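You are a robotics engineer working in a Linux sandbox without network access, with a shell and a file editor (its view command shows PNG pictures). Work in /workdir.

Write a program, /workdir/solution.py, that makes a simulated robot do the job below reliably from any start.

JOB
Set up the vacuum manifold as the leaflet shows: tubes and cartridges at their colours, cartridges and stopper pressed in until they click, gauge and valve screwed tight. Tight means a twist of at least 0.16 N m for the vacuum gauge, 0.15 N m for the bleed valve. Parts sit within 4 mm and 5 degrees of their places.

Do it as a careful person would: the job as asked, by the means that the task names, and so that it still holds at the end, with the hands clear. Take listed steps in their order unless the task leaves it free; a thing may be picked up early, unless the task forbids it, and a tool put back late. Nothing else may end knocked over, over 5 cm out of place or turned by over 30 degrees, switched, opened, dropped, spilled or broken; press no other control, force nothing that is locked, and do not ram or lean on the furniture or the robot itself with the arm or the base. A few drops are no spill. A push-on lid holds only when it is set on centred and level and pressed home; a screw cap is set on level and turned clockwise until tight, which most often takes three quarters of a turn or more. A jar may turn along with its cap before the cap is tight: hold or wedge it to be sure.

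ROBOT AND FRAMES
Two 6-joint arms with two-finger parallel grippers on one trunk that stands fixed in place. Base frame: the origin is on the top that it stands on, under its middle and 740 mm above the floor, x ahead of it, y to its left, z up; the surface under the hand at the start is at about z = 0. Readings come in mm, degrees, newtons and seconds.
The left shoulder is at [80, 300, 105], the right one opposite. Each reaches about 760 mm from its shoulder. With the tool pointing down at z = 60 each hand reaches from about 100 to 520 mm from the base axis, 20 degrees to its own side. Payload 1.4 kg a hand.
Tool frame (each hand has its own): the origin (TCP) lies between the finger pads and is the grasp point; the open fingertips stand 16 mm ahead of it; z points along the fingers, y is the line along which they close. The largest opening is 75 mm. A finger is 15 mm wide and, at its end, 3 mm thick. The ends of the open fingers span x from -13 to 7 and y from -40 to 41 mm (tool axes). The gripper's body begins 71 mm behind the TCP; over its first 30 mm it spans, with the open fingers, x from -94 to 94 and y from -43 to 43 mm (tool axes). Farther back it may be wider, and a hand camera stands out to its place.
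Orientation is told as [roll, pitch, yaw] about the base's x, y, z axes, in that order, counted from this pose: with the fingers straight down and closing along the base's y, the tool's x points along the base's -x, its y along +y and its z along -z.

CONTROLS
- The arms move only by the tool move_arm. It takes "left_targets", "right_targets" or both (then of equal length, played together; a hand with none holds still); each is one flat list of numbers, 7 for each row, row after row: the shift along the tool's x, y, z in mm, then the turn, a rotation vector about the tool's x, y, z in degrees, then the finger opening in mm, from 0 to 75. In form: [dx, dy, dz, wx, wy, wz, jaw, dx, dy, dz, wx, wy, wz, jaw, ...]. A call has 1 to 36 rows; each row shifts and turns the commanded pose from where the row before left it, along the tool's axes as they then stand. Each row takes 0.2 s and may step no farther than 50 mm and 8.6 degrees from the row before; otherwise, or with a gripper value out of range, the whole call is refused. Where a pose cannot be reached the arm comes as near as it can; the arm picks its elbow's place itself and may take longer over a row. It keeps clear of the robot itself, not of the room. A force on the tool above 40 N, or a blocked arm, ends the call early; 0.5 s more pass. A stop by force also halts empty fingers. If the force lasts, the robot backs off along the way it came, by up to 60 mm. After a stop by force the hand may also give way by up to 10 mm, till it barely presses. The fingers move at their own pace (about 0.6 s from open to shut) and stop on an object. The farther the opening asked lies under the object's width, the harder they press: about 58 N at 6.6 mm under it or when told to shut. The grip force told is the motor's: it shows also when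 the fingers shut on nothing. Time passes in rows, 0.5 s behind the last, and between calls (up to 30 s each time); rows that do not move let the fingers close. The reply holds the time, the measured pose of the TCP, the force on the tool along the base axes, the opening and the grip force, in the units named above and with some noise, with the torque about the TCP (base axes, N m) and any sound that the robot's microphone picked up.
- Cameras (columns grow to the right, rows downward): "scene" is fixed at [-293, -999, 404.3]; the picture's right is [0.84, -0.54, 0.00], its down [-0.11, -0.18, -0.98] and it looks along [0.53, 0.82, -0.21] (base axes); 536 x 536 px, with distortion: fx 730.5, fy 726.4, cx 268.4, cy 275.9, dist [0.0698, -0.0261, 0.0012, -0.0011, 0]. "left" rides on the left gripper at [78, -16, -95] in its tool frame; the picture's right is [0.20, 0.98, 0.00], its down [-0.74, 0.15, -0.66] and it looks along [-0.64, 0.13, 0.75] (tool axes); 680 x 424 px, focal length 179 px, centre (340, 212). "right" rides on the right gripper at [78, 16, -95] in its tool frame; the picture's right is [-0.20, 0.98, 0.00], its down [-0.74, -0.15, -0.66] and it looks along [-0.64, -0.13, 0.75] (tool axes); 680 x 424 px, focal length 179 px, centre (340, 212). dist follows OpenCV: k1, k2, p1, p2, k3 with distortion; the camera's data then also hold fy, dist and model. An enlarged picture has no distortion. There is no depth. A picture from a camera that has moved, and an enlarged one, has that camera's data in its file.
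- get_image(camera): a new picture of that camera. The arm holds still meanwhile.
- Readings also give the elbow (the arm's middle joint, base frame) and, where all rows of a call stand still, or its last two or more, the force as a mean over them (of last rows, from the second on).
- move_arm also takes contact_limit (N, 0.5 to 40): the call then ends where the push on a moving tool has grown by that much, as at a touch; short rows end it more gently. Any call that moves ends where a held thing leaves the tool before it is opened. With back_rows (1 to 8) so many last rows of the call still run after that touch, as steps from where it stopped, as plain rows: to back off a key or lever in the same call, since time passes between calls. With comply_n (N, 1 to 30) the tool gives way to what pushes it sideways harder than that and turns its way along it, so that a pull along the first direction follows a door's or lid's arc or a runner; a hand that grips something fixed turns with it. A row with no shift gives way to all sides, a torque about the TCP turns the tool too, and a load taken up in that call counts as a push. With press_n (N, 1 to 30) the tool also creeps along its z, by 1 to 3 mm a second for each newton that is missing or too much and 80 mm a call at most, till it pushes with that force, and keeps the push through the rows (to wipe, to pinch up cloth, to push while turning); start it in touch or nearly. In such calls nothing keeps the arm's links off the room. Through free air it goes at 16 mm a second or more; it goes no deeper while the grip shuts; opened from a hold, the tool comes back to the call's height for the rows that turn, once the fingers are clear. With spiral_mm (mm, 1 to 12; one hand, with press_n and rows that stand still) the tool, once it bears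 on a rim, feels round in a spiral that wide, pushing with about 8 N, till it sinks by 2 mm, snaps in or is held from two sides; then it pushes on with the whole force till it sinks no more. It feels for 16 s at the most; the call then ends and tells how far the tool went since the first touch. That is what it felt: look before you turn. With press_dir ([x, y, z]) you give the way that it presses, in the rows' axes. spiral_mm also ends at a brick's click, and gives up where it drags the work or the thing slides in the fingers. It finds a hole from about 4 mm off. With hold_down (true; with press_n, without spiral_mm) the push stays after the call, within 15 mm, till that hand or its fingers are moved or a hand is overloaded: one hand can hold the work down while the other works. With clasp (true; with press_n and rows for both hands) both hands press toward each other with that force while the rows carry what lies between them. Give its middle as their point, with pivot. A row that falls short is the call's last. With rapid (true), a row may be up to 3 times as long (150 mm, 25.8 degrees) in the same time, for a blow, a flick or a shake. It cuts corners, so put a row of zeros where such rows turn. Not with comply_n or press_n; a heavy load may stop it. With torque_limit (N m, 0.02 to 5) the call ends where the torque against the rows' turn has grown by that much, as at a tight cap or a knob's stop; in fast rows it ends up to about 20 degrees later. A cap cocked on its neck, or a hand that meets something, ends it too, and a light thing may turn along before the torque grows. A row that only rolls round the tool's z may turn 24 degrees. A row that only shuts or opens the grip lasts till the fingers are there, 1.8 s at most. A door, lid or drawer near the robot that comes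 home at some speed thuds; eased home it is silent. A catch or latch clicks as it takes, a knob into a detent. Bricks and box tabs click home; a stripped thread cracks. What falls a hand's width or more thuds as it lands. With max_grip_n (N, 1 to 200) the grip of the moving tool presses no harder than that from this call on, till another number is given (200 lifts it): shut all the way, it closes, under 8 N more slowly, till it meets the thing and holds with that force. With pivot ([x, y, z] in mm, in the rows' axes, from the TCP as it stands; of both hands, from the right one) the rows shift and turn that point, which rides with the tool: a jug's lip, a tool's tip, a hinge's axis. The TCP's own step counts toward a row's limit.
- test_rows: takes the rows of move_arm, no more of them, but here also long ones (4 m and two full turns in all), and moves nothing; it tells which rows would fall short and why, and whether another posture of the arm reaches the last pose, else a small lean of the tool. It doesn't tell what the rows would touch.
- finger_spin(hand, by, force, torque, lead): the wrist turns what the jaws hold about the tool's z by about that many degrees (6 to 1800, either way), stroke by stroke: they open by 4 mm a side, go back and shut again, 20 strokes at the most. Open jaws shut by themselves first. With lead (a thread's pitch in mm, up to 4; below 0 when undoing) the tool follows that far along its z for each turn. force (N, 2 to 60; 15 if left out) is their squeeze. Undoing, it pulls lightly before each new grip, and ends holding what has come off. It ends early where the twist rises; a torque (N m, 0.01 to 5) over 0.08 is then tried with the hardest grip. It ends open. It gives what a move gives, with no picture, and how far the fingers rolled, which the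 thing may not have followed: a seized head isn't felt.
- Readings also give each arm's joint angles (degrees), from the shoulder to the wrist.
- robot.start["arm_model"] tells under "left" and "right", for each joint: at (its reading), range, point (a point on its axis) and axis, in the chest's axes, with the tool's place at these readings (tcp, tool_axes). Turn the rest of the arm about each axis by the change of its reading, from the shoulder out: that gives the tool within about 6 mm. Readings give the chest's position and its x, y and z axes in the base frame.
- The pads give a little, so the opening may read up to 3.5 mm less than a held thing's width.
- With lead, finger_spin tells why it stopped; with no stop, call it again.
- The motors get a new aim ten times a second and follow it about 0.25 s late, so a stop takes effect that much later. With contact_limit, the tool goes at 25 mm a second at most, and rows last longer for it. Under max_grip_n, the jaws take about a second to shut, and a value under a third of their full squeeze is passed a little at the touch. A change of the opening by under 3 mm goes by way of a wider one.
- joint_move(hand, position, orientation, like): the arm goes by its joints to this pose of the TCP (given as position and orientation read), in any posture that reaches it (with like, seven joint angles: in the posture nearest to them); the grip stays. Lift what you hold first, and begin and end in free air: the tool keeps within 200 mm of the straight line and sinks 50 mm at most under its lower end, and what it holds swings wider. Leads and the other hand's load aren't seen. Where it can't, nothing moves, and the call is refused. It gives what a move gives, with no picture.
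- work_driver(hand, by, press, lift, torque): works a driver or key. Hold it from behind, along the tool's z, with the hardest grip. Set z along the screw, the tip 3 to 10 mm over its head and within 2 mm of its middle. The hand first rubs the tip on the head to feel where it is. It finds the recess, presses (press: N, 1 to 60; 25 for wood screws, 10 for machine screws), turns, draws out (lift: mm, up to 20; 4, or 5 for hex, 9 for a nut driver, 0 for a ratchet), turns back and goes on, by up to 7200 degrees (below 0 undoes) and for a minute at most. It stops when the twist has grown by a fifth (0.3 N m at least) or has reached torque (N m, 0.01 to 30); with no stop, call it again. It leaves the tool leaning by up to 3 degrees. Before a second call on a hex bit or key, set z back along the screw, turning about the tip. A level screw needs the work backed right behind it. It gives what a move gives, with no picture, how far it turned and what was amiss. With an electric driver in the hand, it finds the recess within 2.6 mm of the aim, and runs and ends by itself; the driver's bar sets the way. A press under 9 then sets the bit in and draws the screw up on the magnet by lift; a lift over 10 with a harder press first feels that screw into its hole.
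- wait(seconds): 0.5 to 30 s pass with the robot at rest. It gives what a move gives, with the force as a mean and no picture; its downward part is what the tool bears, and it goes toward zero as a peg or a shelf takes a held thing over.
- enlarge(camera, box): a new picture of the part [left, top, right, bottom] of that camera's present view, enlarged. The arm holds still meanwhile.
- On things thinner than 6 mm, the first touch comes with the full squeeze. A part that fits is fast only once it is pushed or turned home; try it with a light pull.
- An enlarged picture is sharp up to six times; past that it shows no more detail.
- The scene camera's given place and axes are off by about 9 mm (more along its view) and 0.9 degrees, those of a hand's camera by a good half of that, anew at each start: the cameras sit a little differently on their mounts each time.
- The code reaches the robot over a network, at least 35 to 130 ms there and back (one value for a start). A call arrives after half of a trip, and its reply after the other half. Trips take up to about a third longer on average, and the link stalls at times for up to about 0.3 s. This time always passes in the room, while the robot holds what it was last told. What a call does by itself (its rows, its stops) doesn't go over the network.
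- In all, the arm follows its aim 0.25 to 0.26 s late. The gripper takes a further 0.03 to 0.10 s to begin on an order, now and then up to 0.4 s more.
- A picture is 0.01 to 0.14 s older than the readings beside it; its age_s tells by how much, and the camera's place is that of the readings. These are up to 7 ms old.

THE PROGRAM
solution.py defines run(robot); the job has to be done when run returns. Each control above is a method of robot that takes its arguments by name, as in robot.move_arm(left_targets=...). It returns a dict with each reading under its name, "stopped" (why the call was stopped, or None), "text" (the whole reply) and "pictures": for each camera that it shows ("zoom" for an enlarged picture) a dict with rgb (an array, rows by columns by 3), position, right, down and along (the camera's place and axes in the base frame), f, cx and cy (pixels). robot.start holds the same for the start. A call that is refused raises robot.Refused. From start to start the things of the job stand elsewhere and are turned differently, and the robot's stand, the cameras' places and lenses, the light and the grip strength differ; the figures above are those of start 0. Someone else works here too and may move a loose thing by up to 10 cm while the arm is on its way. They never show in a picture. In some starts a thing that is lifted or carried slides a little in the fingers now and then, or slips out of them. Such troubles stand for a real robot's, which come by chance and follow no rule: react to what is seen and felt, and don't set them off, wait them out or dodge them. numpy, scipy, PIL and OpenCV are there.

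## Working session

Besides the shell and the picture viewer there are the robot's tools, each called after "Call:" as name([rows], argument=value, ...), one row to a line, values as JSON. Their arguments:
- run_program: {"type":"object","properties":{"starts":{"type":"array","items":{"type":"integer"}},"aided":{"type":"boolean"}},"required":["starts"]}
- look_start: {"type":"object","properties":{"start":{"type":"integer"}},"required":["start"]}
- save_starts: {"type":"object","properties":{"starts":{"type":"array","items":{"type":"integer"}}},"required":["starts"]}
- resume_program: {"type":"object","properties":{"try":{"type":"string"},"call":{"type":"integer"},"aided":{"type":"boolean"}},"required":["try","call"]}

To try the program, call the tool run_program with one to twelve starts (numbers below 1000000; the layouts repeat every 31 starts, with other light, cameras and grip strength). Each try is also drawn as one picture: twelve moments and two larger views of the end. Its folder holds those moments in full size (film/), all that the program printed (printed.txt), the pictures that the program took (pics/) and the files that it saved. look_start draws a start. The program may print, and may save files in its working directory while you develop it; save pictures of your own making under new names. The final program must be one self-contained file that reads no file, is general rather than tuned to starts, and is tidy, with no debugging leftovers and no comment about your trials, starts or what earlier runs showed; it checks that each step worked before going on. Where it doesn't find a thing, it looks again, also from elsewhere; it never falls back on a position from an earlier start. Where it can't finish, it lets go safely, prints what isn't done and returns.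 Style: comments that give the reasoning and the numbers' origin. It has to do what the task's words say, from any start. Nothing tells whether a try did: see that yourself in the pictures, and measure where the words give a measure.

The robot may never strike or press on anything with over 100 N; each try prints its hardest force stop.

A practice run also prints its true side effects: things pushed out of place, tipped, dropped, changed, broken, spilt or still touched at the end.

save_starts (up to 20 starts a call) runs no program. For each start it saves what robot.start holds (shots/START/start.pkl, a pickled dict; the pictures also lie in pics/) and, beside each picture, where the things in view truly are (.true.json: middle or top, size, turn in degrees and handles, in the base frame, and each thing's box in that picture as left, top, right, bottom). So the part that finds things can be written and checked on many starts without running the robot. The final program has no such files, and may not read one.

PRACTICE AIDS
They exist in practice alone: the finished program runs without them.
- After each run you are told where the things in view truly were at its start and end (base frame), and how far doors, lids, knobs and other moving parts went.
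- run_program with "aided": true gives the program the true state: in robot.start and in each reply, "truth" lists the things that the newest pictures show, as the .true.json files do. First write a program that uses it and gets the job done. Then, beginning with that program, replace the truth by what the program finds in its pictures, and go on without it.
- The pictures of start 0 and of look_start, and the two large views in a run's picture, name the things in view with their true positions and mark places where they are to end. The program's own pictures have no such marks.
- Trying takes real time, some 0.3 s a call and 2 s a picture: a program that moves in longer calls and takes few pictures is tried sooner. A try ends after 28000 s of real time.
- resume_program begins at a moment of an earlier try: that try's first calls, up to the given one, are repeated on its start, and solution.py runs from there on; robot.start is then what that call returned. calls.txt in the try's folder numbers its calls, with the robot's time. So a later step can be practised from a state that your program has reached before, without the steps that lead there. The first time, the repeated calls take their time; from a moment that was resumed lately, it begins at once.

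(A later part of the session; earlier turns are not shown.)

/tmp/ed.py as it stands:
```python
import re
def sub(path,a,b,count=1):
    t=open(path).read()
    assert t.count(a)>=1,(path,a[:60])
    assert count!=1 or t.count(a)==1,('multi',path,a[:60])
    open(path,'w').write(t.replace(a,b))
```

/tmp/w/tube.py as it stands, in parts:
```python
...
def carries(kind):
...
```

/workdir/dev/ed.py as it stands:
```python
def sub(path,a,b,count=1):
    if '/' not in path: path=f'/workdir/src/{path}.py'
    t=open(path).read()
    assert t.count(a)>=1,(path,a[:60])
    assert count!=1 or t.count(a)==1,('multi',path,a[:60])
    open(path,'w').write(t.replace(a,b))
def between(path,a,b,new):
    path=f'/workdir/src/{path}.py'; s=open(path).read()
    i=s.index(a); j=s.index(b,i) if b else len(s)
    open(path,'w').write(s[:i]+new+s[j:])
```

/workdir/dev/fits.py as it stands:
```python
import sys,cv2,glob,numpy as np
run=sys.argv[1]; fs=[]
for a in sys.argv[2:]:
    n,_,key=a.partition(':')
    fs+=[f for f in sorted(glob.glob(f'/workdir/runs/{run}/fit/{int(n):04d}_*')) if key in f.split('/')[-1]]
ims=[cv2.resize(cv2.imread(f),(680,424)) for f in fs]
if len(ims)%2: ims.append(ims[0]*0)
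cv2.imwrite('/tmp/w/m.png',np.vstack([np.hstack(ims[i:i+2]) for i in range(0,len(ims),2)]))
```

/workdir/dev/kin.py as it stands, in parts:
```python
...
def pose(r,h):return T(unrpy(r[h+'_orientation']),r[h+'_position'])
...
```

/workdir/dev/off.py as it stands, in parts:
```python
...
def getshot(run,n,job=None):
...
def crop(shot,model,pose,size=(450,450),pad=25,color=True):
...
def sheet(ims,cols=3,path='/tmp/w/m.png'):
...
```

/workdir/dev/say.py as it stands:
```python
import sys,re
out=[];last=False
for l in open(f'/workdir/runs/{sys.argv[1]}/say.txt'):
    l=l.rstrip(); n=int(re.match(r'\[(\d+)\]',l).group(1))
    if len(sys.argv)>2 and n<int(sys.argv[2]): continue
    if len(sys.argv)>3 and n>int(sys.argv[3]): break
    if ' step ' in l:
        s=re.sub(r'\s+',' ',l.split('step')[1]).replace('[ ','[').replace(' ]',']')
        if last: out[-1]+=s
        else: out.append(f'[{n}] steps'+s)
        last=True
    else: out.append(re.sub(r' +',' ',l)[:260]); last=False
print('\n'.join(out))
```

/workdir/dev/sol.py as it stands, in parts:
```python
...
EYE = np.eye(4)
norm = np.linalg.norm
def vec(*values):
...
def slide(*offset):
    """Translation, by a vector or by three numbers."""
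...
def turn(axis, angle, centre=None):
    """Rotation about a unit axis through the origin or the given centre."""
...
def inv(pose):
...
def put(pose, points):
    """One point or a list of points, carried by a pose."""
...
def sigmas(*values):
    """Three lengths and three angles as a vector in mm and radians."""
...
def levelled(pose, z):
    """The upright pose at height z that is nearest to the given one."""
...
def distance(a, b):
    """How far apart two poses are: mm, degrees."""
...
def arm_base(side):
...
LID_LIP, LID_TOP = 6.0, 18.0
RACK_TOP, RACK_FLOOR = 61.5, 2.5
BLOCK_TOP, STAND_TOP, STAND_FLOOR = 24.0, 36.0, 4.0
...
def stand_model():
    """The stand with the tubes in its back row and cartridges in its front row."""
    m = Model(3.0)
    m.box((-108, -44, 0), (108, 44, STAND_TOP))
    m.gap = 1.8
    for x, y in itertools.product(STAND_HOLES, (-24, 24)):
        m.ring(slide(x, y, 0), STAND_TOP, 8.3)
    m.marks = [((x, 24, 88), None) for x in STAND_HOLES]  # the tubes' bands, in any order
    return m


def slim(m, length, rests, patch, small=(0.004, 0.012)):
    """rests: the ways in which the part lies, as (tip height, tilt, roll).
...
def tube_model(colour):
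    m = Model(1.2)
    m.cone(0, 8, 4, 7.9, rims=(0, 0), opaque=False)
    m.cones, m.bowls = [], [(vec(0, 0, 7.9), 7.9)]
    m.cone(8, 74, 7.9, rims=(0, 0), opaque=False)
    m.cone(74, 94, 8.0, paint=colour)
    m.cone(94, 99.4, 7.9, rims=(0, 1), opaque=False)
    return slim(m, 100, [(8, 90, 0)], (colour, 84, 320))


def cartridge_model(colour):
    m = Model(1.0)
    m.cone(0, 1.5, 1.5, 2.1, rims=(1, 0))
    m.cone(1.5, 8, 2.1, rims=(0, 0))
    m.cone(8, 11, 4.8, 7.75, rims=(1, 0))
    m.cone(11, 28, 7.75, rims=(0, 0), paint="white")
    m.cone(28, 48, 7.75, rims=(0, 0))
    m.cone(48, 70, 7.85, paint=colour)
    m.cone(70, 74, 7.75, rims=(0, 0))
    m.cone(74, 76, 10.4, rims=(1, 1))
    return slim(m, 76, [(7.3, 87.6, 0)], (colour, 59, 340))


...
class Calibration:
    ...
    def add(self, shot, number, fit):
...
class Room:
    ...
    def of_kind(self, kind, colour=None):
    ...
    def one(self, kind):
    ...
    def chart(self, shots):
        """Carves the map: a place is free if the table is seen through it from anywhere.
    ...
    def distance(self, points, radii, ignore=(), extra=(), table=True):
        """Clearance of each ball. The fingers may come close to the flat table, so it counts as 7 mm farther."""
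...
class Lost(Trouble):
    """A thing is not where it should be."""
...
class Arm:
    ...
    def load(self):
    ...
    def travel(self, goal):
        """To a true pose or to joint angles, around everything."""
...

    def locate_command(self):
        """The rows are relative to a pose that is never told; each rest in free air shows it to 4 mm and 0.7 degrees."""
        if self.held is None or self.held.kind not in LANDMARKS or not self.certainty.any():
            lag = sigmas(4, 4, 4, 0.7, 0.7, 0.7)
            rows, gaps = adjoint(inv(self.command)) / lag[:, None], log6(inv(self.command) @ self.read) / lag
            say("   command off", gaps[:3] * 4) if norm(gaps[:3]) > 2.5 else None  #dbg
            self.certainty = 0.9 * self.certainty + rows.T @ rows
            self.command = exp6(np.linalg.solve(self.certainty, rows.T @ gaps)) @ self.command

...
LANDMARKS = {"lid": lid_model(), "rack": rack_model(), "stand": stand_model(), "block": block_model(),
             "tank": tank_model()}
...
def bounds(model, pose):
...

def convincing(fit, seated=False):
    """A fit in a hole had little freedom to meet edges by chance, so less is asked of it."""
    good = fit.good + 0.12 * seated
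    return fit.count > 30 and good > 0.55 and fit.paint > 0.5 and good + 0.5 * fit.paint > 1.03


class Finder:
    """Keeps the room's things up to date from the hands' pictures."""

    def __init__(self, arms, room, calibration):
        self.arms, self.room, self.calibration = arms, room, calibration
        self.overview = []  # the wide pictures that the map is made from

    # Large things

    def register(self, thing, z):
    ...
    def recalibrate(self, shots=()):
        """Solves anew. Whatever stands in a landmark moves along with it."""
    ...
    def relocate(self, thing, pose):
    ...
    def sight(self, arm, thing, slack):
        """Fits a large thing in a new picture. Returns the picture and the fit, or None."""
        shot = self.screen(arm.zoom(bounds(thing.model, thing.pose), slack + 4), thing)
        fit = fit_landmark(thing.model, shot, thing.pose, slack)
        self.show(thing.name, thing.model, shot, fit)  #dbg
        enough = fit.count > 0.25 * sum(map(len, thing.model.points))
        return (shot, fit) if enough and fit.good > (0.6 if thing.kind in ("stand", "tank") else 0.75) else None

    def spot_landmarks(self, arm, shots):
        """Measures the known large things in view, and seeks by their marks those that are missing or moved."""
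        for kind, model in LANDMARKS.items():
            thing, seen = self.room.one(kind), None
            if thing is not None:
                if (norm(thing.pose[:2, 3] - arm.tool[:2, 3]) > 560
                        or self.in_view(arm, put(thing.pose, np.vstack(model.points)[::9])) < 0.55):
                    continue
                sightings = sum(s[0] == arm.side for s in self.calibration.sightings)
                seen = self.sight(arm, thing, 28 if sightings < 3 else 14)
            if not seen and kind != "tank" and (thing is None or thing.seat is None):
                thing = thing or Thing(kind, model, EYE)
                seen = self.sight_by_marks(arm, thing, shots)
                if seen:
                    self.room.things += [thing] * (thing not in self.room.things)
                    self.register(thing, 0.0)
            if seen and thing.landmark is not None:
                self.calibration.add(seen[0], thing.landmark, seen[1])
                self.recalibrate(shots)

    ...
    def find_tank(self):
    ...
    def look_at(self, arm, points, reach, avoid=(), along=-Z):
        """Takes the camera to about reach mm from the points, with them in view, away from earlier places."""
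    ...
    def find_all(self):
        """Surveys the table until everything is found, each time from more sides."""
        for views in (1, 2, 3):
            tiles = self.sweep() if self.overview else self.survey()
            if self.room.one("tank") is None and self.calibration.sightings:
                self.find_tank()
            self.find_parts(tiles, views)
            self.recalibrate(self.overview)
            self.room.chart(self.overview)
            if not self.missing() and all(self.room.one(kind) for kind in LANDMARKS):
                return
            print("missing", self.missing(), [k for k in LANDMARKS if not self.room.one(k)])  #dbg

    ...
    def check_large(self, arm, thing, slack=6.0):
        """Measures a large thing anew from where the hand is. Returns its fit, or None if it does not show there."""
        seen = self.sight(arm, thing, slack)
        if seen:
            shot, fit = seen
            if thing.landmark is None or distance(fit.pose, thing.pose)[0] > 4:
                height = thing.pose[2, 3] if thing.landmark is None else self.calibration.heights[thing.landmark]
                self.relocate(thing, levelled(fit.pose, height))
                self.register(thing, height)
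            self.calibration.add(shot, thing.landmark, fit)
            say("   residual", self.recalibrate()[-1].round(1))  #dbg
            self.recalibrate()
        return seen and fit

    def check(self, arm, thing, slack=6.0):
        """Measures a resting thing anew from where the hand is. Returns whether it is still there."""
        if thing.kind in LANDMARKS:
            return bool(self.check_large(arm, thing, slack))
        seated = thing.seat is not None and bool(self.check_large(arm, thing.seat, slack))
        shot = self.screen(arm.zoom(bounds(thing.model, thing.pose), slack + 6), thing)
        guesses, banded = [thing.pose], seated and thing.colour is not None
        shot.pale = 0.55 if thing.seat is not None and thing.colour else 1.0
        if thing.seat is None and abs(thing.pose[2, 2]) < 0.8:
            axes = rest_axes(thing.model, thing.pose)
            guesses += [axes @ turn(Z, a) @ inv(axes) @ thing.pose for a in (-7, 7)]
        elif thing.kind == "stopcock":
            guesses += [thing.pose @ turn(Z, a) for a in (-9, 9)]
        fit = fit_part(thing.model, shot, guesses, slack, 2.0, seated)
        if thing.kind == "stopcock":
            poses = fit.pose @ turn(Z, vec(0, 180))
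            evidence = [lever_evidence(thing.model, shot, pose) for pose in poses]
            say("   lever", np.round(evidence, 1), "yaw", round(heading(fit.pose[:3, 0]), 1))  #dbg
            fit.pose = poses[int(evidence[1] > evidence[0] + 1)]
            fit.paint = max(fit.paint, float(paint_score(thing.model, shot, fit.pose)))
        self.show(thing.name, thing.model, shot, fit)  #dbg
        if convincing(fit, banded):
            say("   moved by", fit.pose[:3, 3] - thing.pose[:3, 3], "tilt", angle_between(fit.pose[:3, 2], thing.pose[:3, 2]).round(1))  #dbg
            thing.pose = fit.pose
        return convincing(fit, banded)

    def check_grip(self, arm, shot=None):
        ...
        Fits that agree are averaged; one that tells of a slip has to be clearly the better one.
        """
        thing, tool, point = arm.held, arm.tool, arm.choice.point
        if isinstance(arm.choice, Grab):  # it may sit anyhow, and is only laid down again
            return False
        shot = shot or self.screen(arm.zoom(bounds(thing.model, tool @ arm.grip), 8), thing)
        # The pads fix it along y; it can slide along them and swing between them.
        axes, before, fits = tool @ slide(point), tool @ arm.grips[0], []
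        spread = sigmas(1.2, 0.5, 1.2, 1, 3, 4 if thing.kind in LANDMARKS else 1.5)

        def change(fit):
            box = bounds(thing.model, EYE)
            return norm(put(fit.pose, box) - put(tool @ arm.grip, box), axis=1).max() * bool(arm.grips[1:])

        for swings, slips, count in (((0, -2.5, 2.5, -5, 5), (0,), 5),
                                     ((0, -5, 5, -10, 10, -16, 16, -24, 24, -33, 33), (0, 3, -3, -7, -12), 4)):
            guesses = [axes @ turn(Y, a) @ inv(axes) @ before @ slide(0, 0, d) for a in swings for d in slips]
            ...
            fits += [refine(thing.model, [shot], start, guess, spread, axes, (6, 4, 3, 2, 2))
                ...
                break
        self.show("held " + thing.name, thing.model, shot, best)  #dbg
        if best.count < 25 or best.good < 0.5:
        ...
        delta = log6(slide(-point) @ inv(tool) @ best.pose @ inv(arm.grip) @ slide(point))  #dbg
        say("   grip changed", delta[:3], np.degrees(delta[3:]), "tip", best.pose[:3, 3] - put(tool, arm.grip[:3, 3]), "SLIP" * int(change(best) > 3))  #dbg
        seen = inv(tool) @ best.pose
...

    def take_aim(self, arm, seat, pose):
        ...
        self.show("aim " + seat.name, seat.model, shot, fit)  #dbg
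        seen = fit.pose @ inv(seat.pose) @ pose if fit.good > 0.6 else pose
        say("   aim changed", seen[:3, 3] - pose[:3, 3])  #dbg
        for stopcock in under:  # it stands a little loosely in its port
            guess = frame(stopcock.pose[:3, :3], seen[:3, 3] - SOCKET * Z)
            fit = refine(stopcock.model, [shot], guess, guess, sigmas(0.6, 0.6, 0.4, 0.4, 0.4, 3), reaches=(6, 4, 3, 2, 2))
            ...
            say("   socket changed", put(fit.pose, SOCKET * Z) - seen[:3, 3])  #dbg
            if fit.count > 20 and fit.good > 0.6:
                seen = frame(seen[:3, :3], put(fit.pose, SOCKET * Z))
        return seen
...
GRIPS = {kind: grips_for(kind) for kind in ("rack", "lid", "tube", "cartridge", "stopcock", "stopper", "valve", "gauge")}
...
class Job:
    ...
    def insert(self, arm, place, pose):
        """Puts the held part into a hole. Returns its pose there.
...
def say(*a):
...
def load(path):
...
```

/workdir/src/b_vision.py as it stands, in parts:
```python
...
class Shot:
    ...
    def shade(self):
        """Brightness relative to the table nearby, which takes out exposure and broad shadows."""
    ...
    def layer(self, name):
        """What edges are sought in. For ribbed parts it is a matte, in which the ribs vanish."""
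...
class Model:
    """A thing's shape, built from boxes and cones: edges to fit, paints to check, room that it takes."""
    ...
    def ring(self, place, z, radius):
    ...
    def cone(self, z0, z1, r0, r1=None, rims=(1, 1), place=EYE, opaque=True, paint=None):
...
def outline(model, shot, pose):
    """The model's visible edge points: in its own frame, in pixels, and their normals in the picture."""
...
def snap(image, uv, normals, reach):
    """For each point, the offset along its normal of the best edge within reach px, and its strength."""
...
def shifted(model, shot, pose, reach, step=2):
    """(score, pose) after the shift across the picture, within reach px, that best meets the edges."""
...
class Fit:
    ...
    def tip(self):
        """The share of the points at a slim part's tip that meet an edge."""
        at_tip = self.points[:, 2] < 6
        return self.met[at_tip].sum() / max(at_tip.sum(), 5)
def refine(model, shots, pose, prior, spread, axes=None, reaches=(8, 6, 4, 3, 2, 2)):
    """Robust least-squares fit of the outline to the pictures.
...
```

```bash
cd /workdir; cat > /tmp/w/tube2.py <<'EOF'
import sys; sys.path.insert(0,'/workdir/dev'); sys.path.insert(0,'/tmp/w')
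from tube import *
def tm(p,colour):
    t,r,rb,b0,top=p
    m = Model(1.2)
    m.cone(t, t+r, 4, r, rims=(0, 0), opaque=False)
    m.cones, m.bowls = [], [(vec(0, 0, t+r), r)]
    m.cone(t+r, b0, r, rims=(0, 0), opaque=False)
    m.cone(b0, 94, rb, paint=colour)
    m.cone(94, top, r, rims=(0, 1), opaque=False)
    return slim(m, 100, [(8, 90, 0)], (colour, 84, 320),(0,0.003))
items=[]
for run,colour,slant,ns in carries('tube'):
    if slant>55: continue
    g=[g for g in GRIPS['tube'] if g.slant==slant][0]
    for n in ns[:2]:
        s=getshot(run,n); items.append((s,s.d['tool']@g.pose,s.d['tool']@slide(g.point),colour,slant))
items=items[::2][:14]+items[1::2][8:36]
def run(p,show=False):
    tot=[];ims=[]
    for s,before,axes,colour,slant in items:
        m=tm(p,colour)
        f=refine(m,[s],shifted(m,s,before,6)[1],before,sigmas(1.2,.5,1.2,1,0.15,1.5),axes,(5,3,2))
        pts,uv,nm=outline(m,s,f.pose); e,g=snap(s.layer('rgb'),uv,nm,4)
        k=np.exp(-(e/0.8)**2)*(g>1.5); tip=pts[:,2]<6; band=pts[:,2]>70
        tot.append((k[tip].mean(),k[band].mean(),k[~tip&~band].mean()))
        if show: ims.append((s,m,f.pose))
    return np.mean(tot,0),ims
p=np.array([0,7.9,8,74,99.4]); best=run(p)[0]; print(best.round(3).tolist())
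for d in (1,.5,.25):
    for k in range(5):
        for sg in (-1,1):
            for _ in range(4):
                q=p.copy(); q[k]+=sg*d*(.25 if k in(1,2) else 1); sc=run(q)[0]
                if sc.sum()>best.sum(): best,p=sc,q
                else: break
    print(best.round(3).tolist(),p.tolist())
ims=run(p,True)[1]; sheet([crop(*ims[k],size=(220,520),pad=12) for k in (0,5,16,22,30,38)],6)
EOF
time python3 /tmp/w/tube2.py
```

```text
[0.391, 0.55, 0.609]
[0.47, 0.661, 0.639] [-2.0, 8.15, 8.0, 74.0, 98.4]
[0.525, 0.661, 0.665] [-3.5, 8.025, 8.0, 74.0, 97.9]
[0.565, 0.698, 0.677] [-2.75, 8.025, 8.0, 74.0, 98.15]
real	0m22.526s
user	0m22.448s
sys	0m0.264s
```

View /tmp/w/m.png

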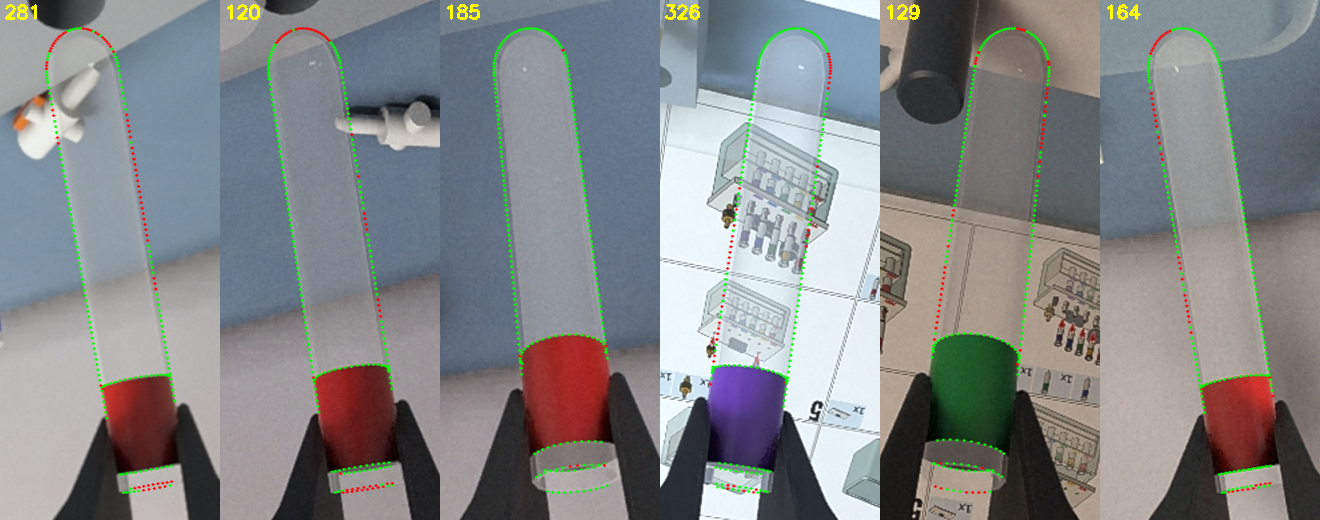

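```bash
cd /workdir; python3 - <<'EOF'
import json,glob,collections,numpy as np
D=collections.defaultdict(list)
for f in sorted(glob.glob('shots/*/pics/*scene*.true.json'))[:20]:
    t=json.load(open(f)); t=t if isinstance(t,list) else t.get('things',t)
    for x in t:
        n=x['name']; p=x.get('middle') or x.get('top')
        if any(k in n for k in ('tube','stand','cartridge')): D[n.split()[-1] if 'tube' not in n else 'tube '+str('stand' in n)].append((p[2],x['size']))
for k,v in D.items(): print(k,collections.Counter(round(a) for a,_ in v).most_common(5),v[0][1])
EOF
grep -h "fit .* tube g" runs/027_*/say.txt | grep -v held | awk '{print $NF}' | tr -d ']' | sort -n | awk '{a[NR]=$1} END{for(i=1;i<=NR;i+=int(NR/24))printf "%s ",a[i]}'
```

```text
    3.5 3.9 4.2 4.5 4.7 4.8 4.8 5.1 5.2 5.3 5.3 5.4 5.6 5.8 10.5 11.2 11.3 11.4 11.6 11.7 11.8 11.9 12.2 Traceback (most recent call last):
  File "<stdin>", line 7, in <module>
TypeError: 'NoneType' object is not subscriptable
```

```bash
cd /workdir; python3 - <<'EOF'
import json,glob,collections,numpy as np
D=collections.defaultdict(list)
for f in sorted(glob.glob('shots/*/pics/*scene*.true.json'))[:20]:
    t=json.load(open(f)); t=t if isinstance(t,list) else t.get('things',t)
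    for x in t:
        n=x['name']; p=x.get('middle') or x.get('top')
        if p and any(k in n for k in ('tube','stand','cartridge','gauge')): D[' '.join(w for w in n.split() if w not in('red','blue','green','yellow','purple'))].append((p[2],x.get('size')))
for k,v in D.items(): print(k,collections.Counter(round(a) for a,_ in v).most_common(4),v[0][1])
EOF
```

```text
(no output)
```

```bash
cd /workdir; f=$(ls shots/*/pics/*scene*.true.json | head -1); python3 -c "
import json;t=json.load(open('$f'));t=t if isinstance(t,list) else t.get('things',t)
for x in t[:30]:
  if 'tube' in x['name'] or 'stand' in x['name']: print(str(x)[:200])" | head -4
```

```text
{'name': 'red collection tube', 'centre': [465.0, -123.0, 54.0], 'size': [16.0, 16.0, 100.0], 'yaw': -88.0, 'tilt': 0, 'foot_top_z': [4.0, 104.0], 'box': [363, 301, 374, 342]}
{'name': 'yellow collection tube', 'centre': [467.0, -211.0, 54.0], 'size': [16.0, 16.0, 100.0], 'yaw': -88.0, 'tilt': 0, 'foot_top_z': [4.0, 104.0], 'box': [400, 314, 413, 357]}
{'name': 'green collection tube', 'centre': [462.0, -35.0, 54.0], 'size': [16.0, 16.0, 100.0], 'yaw': -88.0, 'tilt': 0, 'foot_top_z': [4.0, 104.0], 'box': [329, 291, 339, 329]}
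{'name': 'blue collection tube', 'centre': [466.0, -167.0, 54.0], 'size': [16.0, 16.0, 100.0], 'yaw': -88.0, 'tilt': 0, 'foot_top_z': [4.0, 104.0], 'box': [381, 307, 392, 350]}
```

```bash
cd /workdir; cat > /tmp/w/e3.py <<'EOF'
import sys; sys.path.insert(0,'/workdir/dev')
from ed import *
sub('b_vision','at_tip = self.points[:, 2] < 6','at_tip = self.points[:, 2] < 3.5')
between('c_parts','''    m.cone(0, 8, 4, 7.9''','def cartridge_model','''    m.cone(0, 8, 4, 8, rims=(0, 0), opaque=False)
    m.cones, m.bowls = [], [(vec(0, 0, 8), 8)]
    m.cone(8, 75.2, 8, rims=(0, 0), opaque=False)
    m.cone(75.2, 95.2, 8.05, paint=colour)
    m.cone(95.2, 99.7, 8, rims=(0, 1), opaque=False)
    return slim(m, 100, [(8, 90, 0)], (colour, 85, 320), (0.002, 0.01))


''')
sub('c_parts','RACK_TOP, RACK_FLOOR = 61.5, 2.5','RACK_TOP, RACK_FLOOR = 61.5, 3.0')
sub('c_parts','[((x, 24, 88), None)','[((x, 24, 89), None)')
# ---- finder
between('g_find','def convincing(','class Finder','''def convincing(fit, seated=False, expected=False):
    """Less is asked of a fit in a hole, where it had little freedom to meet edges by chance, and of one where
    the thing was known to be: there its paints may be in the shade."""
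    good = fit.good + 0.12 * seated
    if expected:
        return fit.count > 30 and good > 0.55 and good + 0.5 * fit.paint > 0.8
    return fit.count > 30 and good > 0.55 and fit.paint > 0.5 - 0.3 * (good > 0.85) and good + 0.5 * fit.paint > 1.03


''')
between('g_find','''        enough = fit.count''','''    def spot_landmarks''','''        # Locked on to the wrong hole of a row, a fit reaches 0.5. A glimpse of one end has to fit all but fully.
        if fit.count > 0.25 * sum(map(len, thing.model.points)):
            return (shot, fit) if fit.good > (0.6 if thing.kind in ("stand", "tank") else 0.68) else None
        return (shot, fit) if fit.count > 70 and fit.good > 0.85 and slack <= 6 else None

    def acquaint(self, things, reach=700):
        """Lets each arm see the large things within its reach from two sides.

        Only things that both have seen tie the arms together; untied, they disagree by up to 4 cm.
        """
        for arm in self.arms:
            near = [t for t in things if t.landmark is not None and norm(t.pose[:3, 3] - arm_base(arm.side)) < reach]
            for thing in sorted(near, key=lambda t: norm(t.pose[:3, 3] - arm_base(arm.side))):
                def views():
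                    return [put(thing.pose, inv(seen)[:3, 3]) for side, _, _, number, seen, _ in self.calibration.sightings
                            if side == arm.side and number == thing.landmark]

                before = views()
                with contextlib.suppress(Trouble):
                    while len(views()) < 2 and len(before) < 3:
                        arm.other.stand_aside()
                        self.look_at(arm, put(thing.pose, np.vstack(thing.model.points)[::16]), 260, before)
                        before.append((arm.tool @ arm.eye)[:3, 3])
                        seen = self.sight(arm, thing, 12 if views() or thing.kind == "tank" else 45)
                        if seen:
                            self.calibration.add(seen[0], thing.landmark, seen[1])
                            say("   tie", arm.name, thing.name, seen[1].pose[:3, 3] - thing.pose[:3, 3], self.recalibrate()[-1].round(1))  #dbg
                            self.recalibrate()

''')
sub('g_find','''            if self.room.one("tank") is None and self.calibration.sightings:
                self.find_tank()
''','''            if self.room.one("tank") is None and self.calibration.sightings:
                self.acquaint(self.room.things)
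                self.recalibrate(self.overview)
                self.room.chart(self.overview)
                self.find_tank()
                self.acquaint(self.room.of_kind("tank"), 560)
                self.recalibrate(self.overview + tiles)
''')
between('g_find','''        seen = self.sight(arm, thing, slack)
        if seen:
            shot, fit = seen''','''    def check(self''','''        seen = self.sight(arm, thing, slack)
        if not seen:
            return None
        shot, fit = seen
        if thing.landmark is not None and norm(put(fit.pose, fit.points) - put(thing.pose, fit.points), axis=1).mean() < 5:
            self.calibration.add(shot, thing.landmark, fit)
            residual = self.recalibrate()[-1]
            say("   residual", residual.round(1))  #dbg
            if residual < 6.5:
                return fit
            self.calibration.sightings.pop()
        if fit.count > 0.25 * sum(map(len, thing.model.points)):  # it has been moved
            height = thing.pose[2, 3] if thing.landmark is None else self.calibration.heights[thing.landmark]
            say("   anew", thing.name, fit.pose[:3, 3] - thing.pose[:3, 3])  #dbg
            self.relocate(thing, levelled(fit.pose, height))
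            self.register(thing, height)
            self.calibration.add(shot, thing.landmark, fit)
            self.follow_rack()
        self.recalibrate()
        return fit

    def follow_rack(self):
        """The rack in the tank shows better than the tank does: if it has been moved by more than its play, so has that."""
        tank, rack = self.room.one("tank"), self.room.one("rack")
        if rack is not None and rack.done and norm(rack.pose[:2, 3] - tank.pose[:2, 3]) > 12:
            tank.pose = levelled(rack.pose, 0)
            self.register(tank, 0.0)

''')
sub('g_find','''        if convincing(fit, banded):
            say(''','''        there = convincing(fit, banded, expected=True)
        if there:
            say(''')
sub('g_find','''        return convincing(fit, banded)
''','''        return there
''')
between('g_find','''        spread = sigmas(1.2, 0.5, 1.2, 1, 3, 4''','''        self.show("held "''','''        large = thing.kind in LANDMARKS
        spread = sigmas(1.2, 0.5, 1.2, 1, 3, 4) if large else sigmas(1.2, 0.5, 1.2, 1, 0.9, 1.5)

        def change(fit):
            box = bounds(thing.model, EYE)
            return norm(put(fit.pose, box) - put(tool @ arm.grip, box), axis=1).max() * bool(arm.grips[1:])

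        def worth(fit):
            """A swing shows at the tip, and hardly anywhere else."""
            return (fit.good + 0.35 * fit.tip * (not large) - min(0.02 * change(fit), 0.12)
                    - np.dot((0.004, 0.012), np.minimum(distance(fit.pose, before), (10, 6))))

        for swings, slips, count in (((0, -1.7, 1.7, -3.5, 3.5, -5.5, 5.5), (0,), 7),
                                     ((0, -3, 3, -7, 7, -11, 11, -16, 16, -21, 21, -27, 27, -34, 34), (0, 3, -3, -7, -12), 6)):
            guesses = [axes @ turn(Y, a) @ inv(axes) @ before @ slide(0, 0, d) for a in swings for d in slips]
            tries = sorted((shifted(thing.model, shot, g, 8) + (g,) for g in guesses), key=lambda t: -t[0])
            fits += [refine(thing.model, [shot], start, guess, spread, axes, (6, 4, 3, 2, 2))
                     for _, start, guess in [(0, tool @ arm.grip, tool @ arm.grip)] + tries[:count]]
            best = max(fits, key=worth)
            if best.good > 0.7 and (large or best.tip > 0.4):
                break
''')
sub('g_find','''"tip", best.pose''','''"t", round(best.tip, 2), "tip", best.pose''')
sub('g_find','''        seen = fit.pose @ inv(seat.pose) @ pose if fit.good > 0.6 else pose
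''','''        if fit.count > 40 and fit.good < 0.45:
            raise Lost(seat, "does not show under the " + thing.name)
        seen = fit.pose @ inv(seat.pose) @ pose if fit.good > 0.6 else pose
''')
sub('g_find','''        for stopcock in under:  # it stands a little loosely in its port
''','''        shot.screens += [planes @ shot.cam @ inv(shot.cam) @ inv(inv(shot.cam) @ seat.pose) for planes in seat.model.solids]
        for stopcock in under:  # it stands a little loosely in its port
'''.replace('planes @ shot.cam @ inv(shot.cam) @ inv(inv(shot.cam) @ seat.pose)','planes @ inv(seat.pose) @ shot.cam'))
sub('g_find','''            if fit.count > 20 and fit.good > 0.6:
                seen = frame''','''            if fit.count > 40 and fit.good < 0.4:
                raise Lost(stopcock, "does not show under the " + thing.name)
            if fit.count > 20 and fit.good > 0.6:
                seen = frame''')
sub('f_arm','''    def locate_command(self):''','''    def stand_aside(self):
        if abs(self.posture - self.aside).max() > 5:
            self.travel(self.aside)

    def locate_command(self):''')
EOF
python3 /tmp/w/e3.py; grep -h "aim stopcock" runs/027_*/say.txt | awk '{print $6}' | sort | uniq -c | awk '{printf "%s:%s ",$2,$1}'; echo; grep -h "fit .* aim \(lid\|rack\|stand\|block\)" runs/027_*/say.txt | awk '{print $5,substr($6,1,4)}' | sort | uniq -c | awk '{printf "%s %s:%s ",$2,$3,$1}'; python3 dev/say.py 027_start18 838 862 | grep -v "resid\|fit" | cut -c1-190
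```

```text
g0.00:18 g0.01:2 g0.02:2 g0.03:2 g0.04:9 g0.05:13 g0.06:20 g0.07:11 g0.08:18 g0.09:12 g0.10:8 g0.11:8 g0.12:3 g0.13:3 g0.14:2 g0.15:1 g0.16:3 g0.17:1 g0.18:2 g0.19:2 g0.20:1 g0.21:1 g0.22:1 g0.24:1 g0.25:2 g0.33:1 g0.35:1 g0.41:1 g0.48:1 g0.57:1 g0.60:1 g0.64:1 g0.72:1 
block g0.7:1 block g0.8:15 block g0.9:3 block g1.0:10 lid g0.1:1 lid g0.2:2 lid g0.3:3 lid g0.4:21 lid g0.5:9 lid g0.6:14 lid g0.7:7 lid g0.8:44 lid g0.9:122 lid g1.0:8 rack g0.0:6 rack g0.1:2 rack g0.2:6 rack g0.3:10 rack g0.4:5 rack g0.6:2 rack g0.7:4 rack g0.8:13 rack g0.9:40 stand g0.1:4 stand g0.7:5 stand g0.8:30 stand g0.9:9 [839] moved by [-0.1 0.3 -1. ] tilt 0.2
[840] steps [2. 2.4 -3.4] [0.1 -0.5 -0.4] [-0. 0. 0.1] [0.3 -0.3 -0.] [-0.3 -0.6 -0.2]
[845] closed 19.8 of 20.8 grip 28.8
[847] grip changed [-0.7 0.1 -0.4] [-0.4 0.1 0.6] tip [0.6 0.8 0.7]
[849] grip changed [ 0.2 -0.3 0. ] [-0.2 0.3 0.4] tip [-0.5 -0.3 -0.2]
[850] seat unseen
[851] steps [0.4 -0.4 -1.2] [0.5 0.2 0.4]
[853] grip changed [-0. -0.3 0. ] [-0.1 0. 0.2] tip [ 0.1 -0. 0. ]
[853] aim changed [0. 0.4 0.1]
[853] socket changed [-0.2 0.2 0. ]
[854] steps [0.5 -0.6 0.4] [0.5 -0.3 0.4] [0.7 0.9 1.]
[857] push 0 [2.2 3.1 2.8] [-0.1 0.7 5.8] False
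[858] push 0 [3.4 4.1 4.2] [ 0.9 -0.1 7.8] False
[858] BLOCKED
[860] steps [4.4 6.2 3.2]
[860] TROUBLE something holds the left hand back
[862] grip changed [-0.1 0.3 -0.1] [-0. 2.2 0. ] tip [-2.3 1.8 0.2]
```

```bash
cd /workdir; for r in runs/02[3-7]_*; do python3 - "$r" <<'EOF'
import sys,re
try: L=open(sys.argv[1]+'/say.txt').read().splitlines()
except: sys.exit()
pl='';seq=[];n=0
for l in L+['']:
    if '] plan' in l: pl=re.sub(r'\] plan|[\d.]+ hops \d| w .*|slant ','',l)
    if ' push ' in l: seq.append(re.sub(r'\s+',' ',l.split('push')[1]).replace('[ ','[').replace('False','').replace('True','CLICK'))
    elif seq and 'heard' not in l:
        if 'CLICK' in seq[-1] and n<3: n+=1; print(sys.argv[1][5:],pl,'|'.join(seq))
        seq=[]
EOF
done | cut -c1-300 | head -14; python3 dev/fits.py 027_start18 $(grep "aim stopcock" runs/027_start18/say.txt | head -1 | awk '{print $3}'):aimstop $(grep "aim stopcock" runs/027_start16/say.txt | head -0 | awk '{print $3}') $(grep "aim stopcock" runs/027_start18/say.txt | head -1 | awk '{print $3}'):held
```

```text
027_start10 [1699 stopper  left -42  0 [-0. 0.6 0.2] [1. 0. 0.4] | 0 [0.5 0.5 1.1] [0.1 -0.9 3.8] | 2.5 [0.9 2.1 -0.7] [-1.3 2.5 7.1] CLICK
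027_start16 [755 stopper  left 62  0 [2.6 0.2 1.7] [-0.5 -0.6 2. ] | 0 [2.5 0.2 2.4] [-0.4 -0.5 1.6] CLICK
027_start16 [1070 green cartridge  left 37.5  0 [1.6 2.6 3.8] [0.9 1.2 6.8] | 0 [3.1 3.2 5.2] [-0.1 0. 9. ] | 2.5 [3.5 1.8 0.8] [-0.6 -1.8 8.2] CLICK
027_start16 [1283 yellow cartridge  left -42  0 [1. 0. 3.4] [1. 3.8 4. ] | 0 [3.1 -0.9 6.1] [0.9 4.2 4.7] | 2.5 [2.8 -1.8 4.5] [-1.1 1.4 8.6] | 5 [2.5 -2.2 0.1] [-0.9 -0.3 11.3] CLICK
027_start18 [541 stopper  left 62  0 [0.1 -0.8 0.8] [1.3 -0.7 2.4] | 0 [0.4 -0.9 0.7] [-1.1 0.1 1. ] | 2.5 [-0.1 0.1 -1.3] [-5.2 -2.1 11.8] CLICK
027_start18 [983 green cartridge  left -50  0 [2.3 0.5 4.3] [-0.2 -0.7 4.1] | 0 [3.7 0.5 6.6] [-0.3 0.6 5.4] | 2.5 [3.7 0.9 4.4] [-3.4 2.1 8.8] | 5 [1.2 -0.2 -0.7] [0.4 -0.8 7.7] CLICK
027_start18 [1286 yellow cartridge  left -42  0 [1.7 0.7 3.9] [0.7 0.3 2.9] | 0 [4.2 0.3 6. ] [-0.2 2. 5.2] | 2.5 [4.1 0.6 3.8] [-0.2 0.5 8.3] | 5 [2.3 -0.3 -1.6] [0.2 0.8 11.3] CLICK
027_start4 [2749 stopper  right 62  0 [-0.5 -0.6 2. ] [-0.8 0. 2.4] | 0 [-0.8 -0.7 1.6] [-0.4 0.8 2.9] | 2.5 [-0.1 -1.1 -0.3] [-2.3 0.8 8.1] CLICK
027_start6 [1438 stopper  left -42  0 [0. -0.5 2.1] [0. 0.4 3.3] | 0 [1.4 0.4 4. ] [-0.7 -3.8 5.3] CLICK
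```

View /tmp/w/m.png

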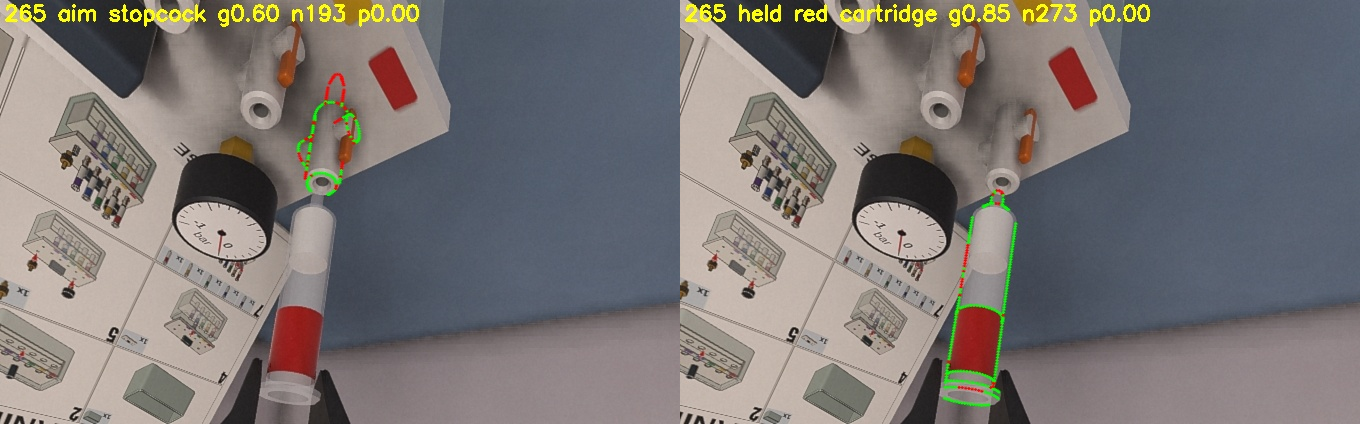

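```bash
cd /workdir; grep "fit .* aim \(lid\|stand\) g0.[0-5]" runs/027_*/say.txt | awk '{print substr($1,10,8),$3,$5,$6}' | awk '{k=$1" "$3; if(!(k in f)){f[k]=$2" "$4}; c[k]++} END{for(k in c)print k,c[k],f[k]}'; cat > /tmp/w/sc.py <<'EOF'
import sys; sys.path.insert(0,'/workdir/dev')
from off import *
import re
items=[]
for run in ('027_start18','027_start16'):
    for l in open(f'/workdir/runs/{run}/say.txt'):
        m=re.search(r'fit (\d+) aim stopcock g(\S+) .*\[(.*)\]',l)
        if m and float(m[2])>0.4: items.append((getshot(f'/workdir/runs/{run}',int(m[1])),np.array(m[3].split(),float)))
for s,p in items:
    out=[]
    for r in (2.0,2.3,2.6,2.9,3.2):
        m=Model(0.5); m.ring(EYE,49,r); m.length=49
        f=refine(m,[s],shifted(m,s,slide(p),5)[1],slide(p),sigmas(2,2,.1,.1,.1,.1),reaches=(3,2,2))
        pts,uv,nm=outline(m,s,f.pose); e,g=snap(s.layer('rgb'),uv,nm,2)
        out.append(f"{r}:{(g*np.exp(-e**2)).mean():.0f}")
    print(s.number,out)
EOF
python3 /tmp/w/sc.py
```

```text
start18/ lid 2 193 g0.36
start10/ lid 2 385 g0.43
start16/ lid 27 188 g0.30
start4/s lid 3 296 g0.51
start11/ stand 4 243 g0.12
start6/s lid 2 805 g0.56
265 ['2.0:19', '2.3:26', '2.6:17', '2.9:13', '3.2:14']
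276 ['2.0:16', '2.3:22', '2.6:12', '2.9:11', '3.2:13']
287 ['2.0:19', '2.3:23', '2.6:17', '2.9:12', '3.2:15']
288 ['2.0:9', '2.3:10', '2.6:10', '2.9:12', '3.2:13']
289 ['2.0:6', '2.3:4', '2.6:13', '2.9:16', '3.2:15']
332 ['2.0:16', '2.3:22', '2.6:21', '2.9:11', '3.2:16']
```

```bash
cd /workdir; python3 - <<'EOF'
import sys; sys.path.insert(0,'/workdir/dev')
from off import *
sheet([cv2.resize(cv2.imread(glob.glob(f'/workdir/runs/027_{r}/fit/{n:04d}_aimlid*')[0]),(600,374)) for r,n in (('start18',193),('start16',188),('start10',385),('start4',296))],2)
EOF
```

```text
(no output)
```

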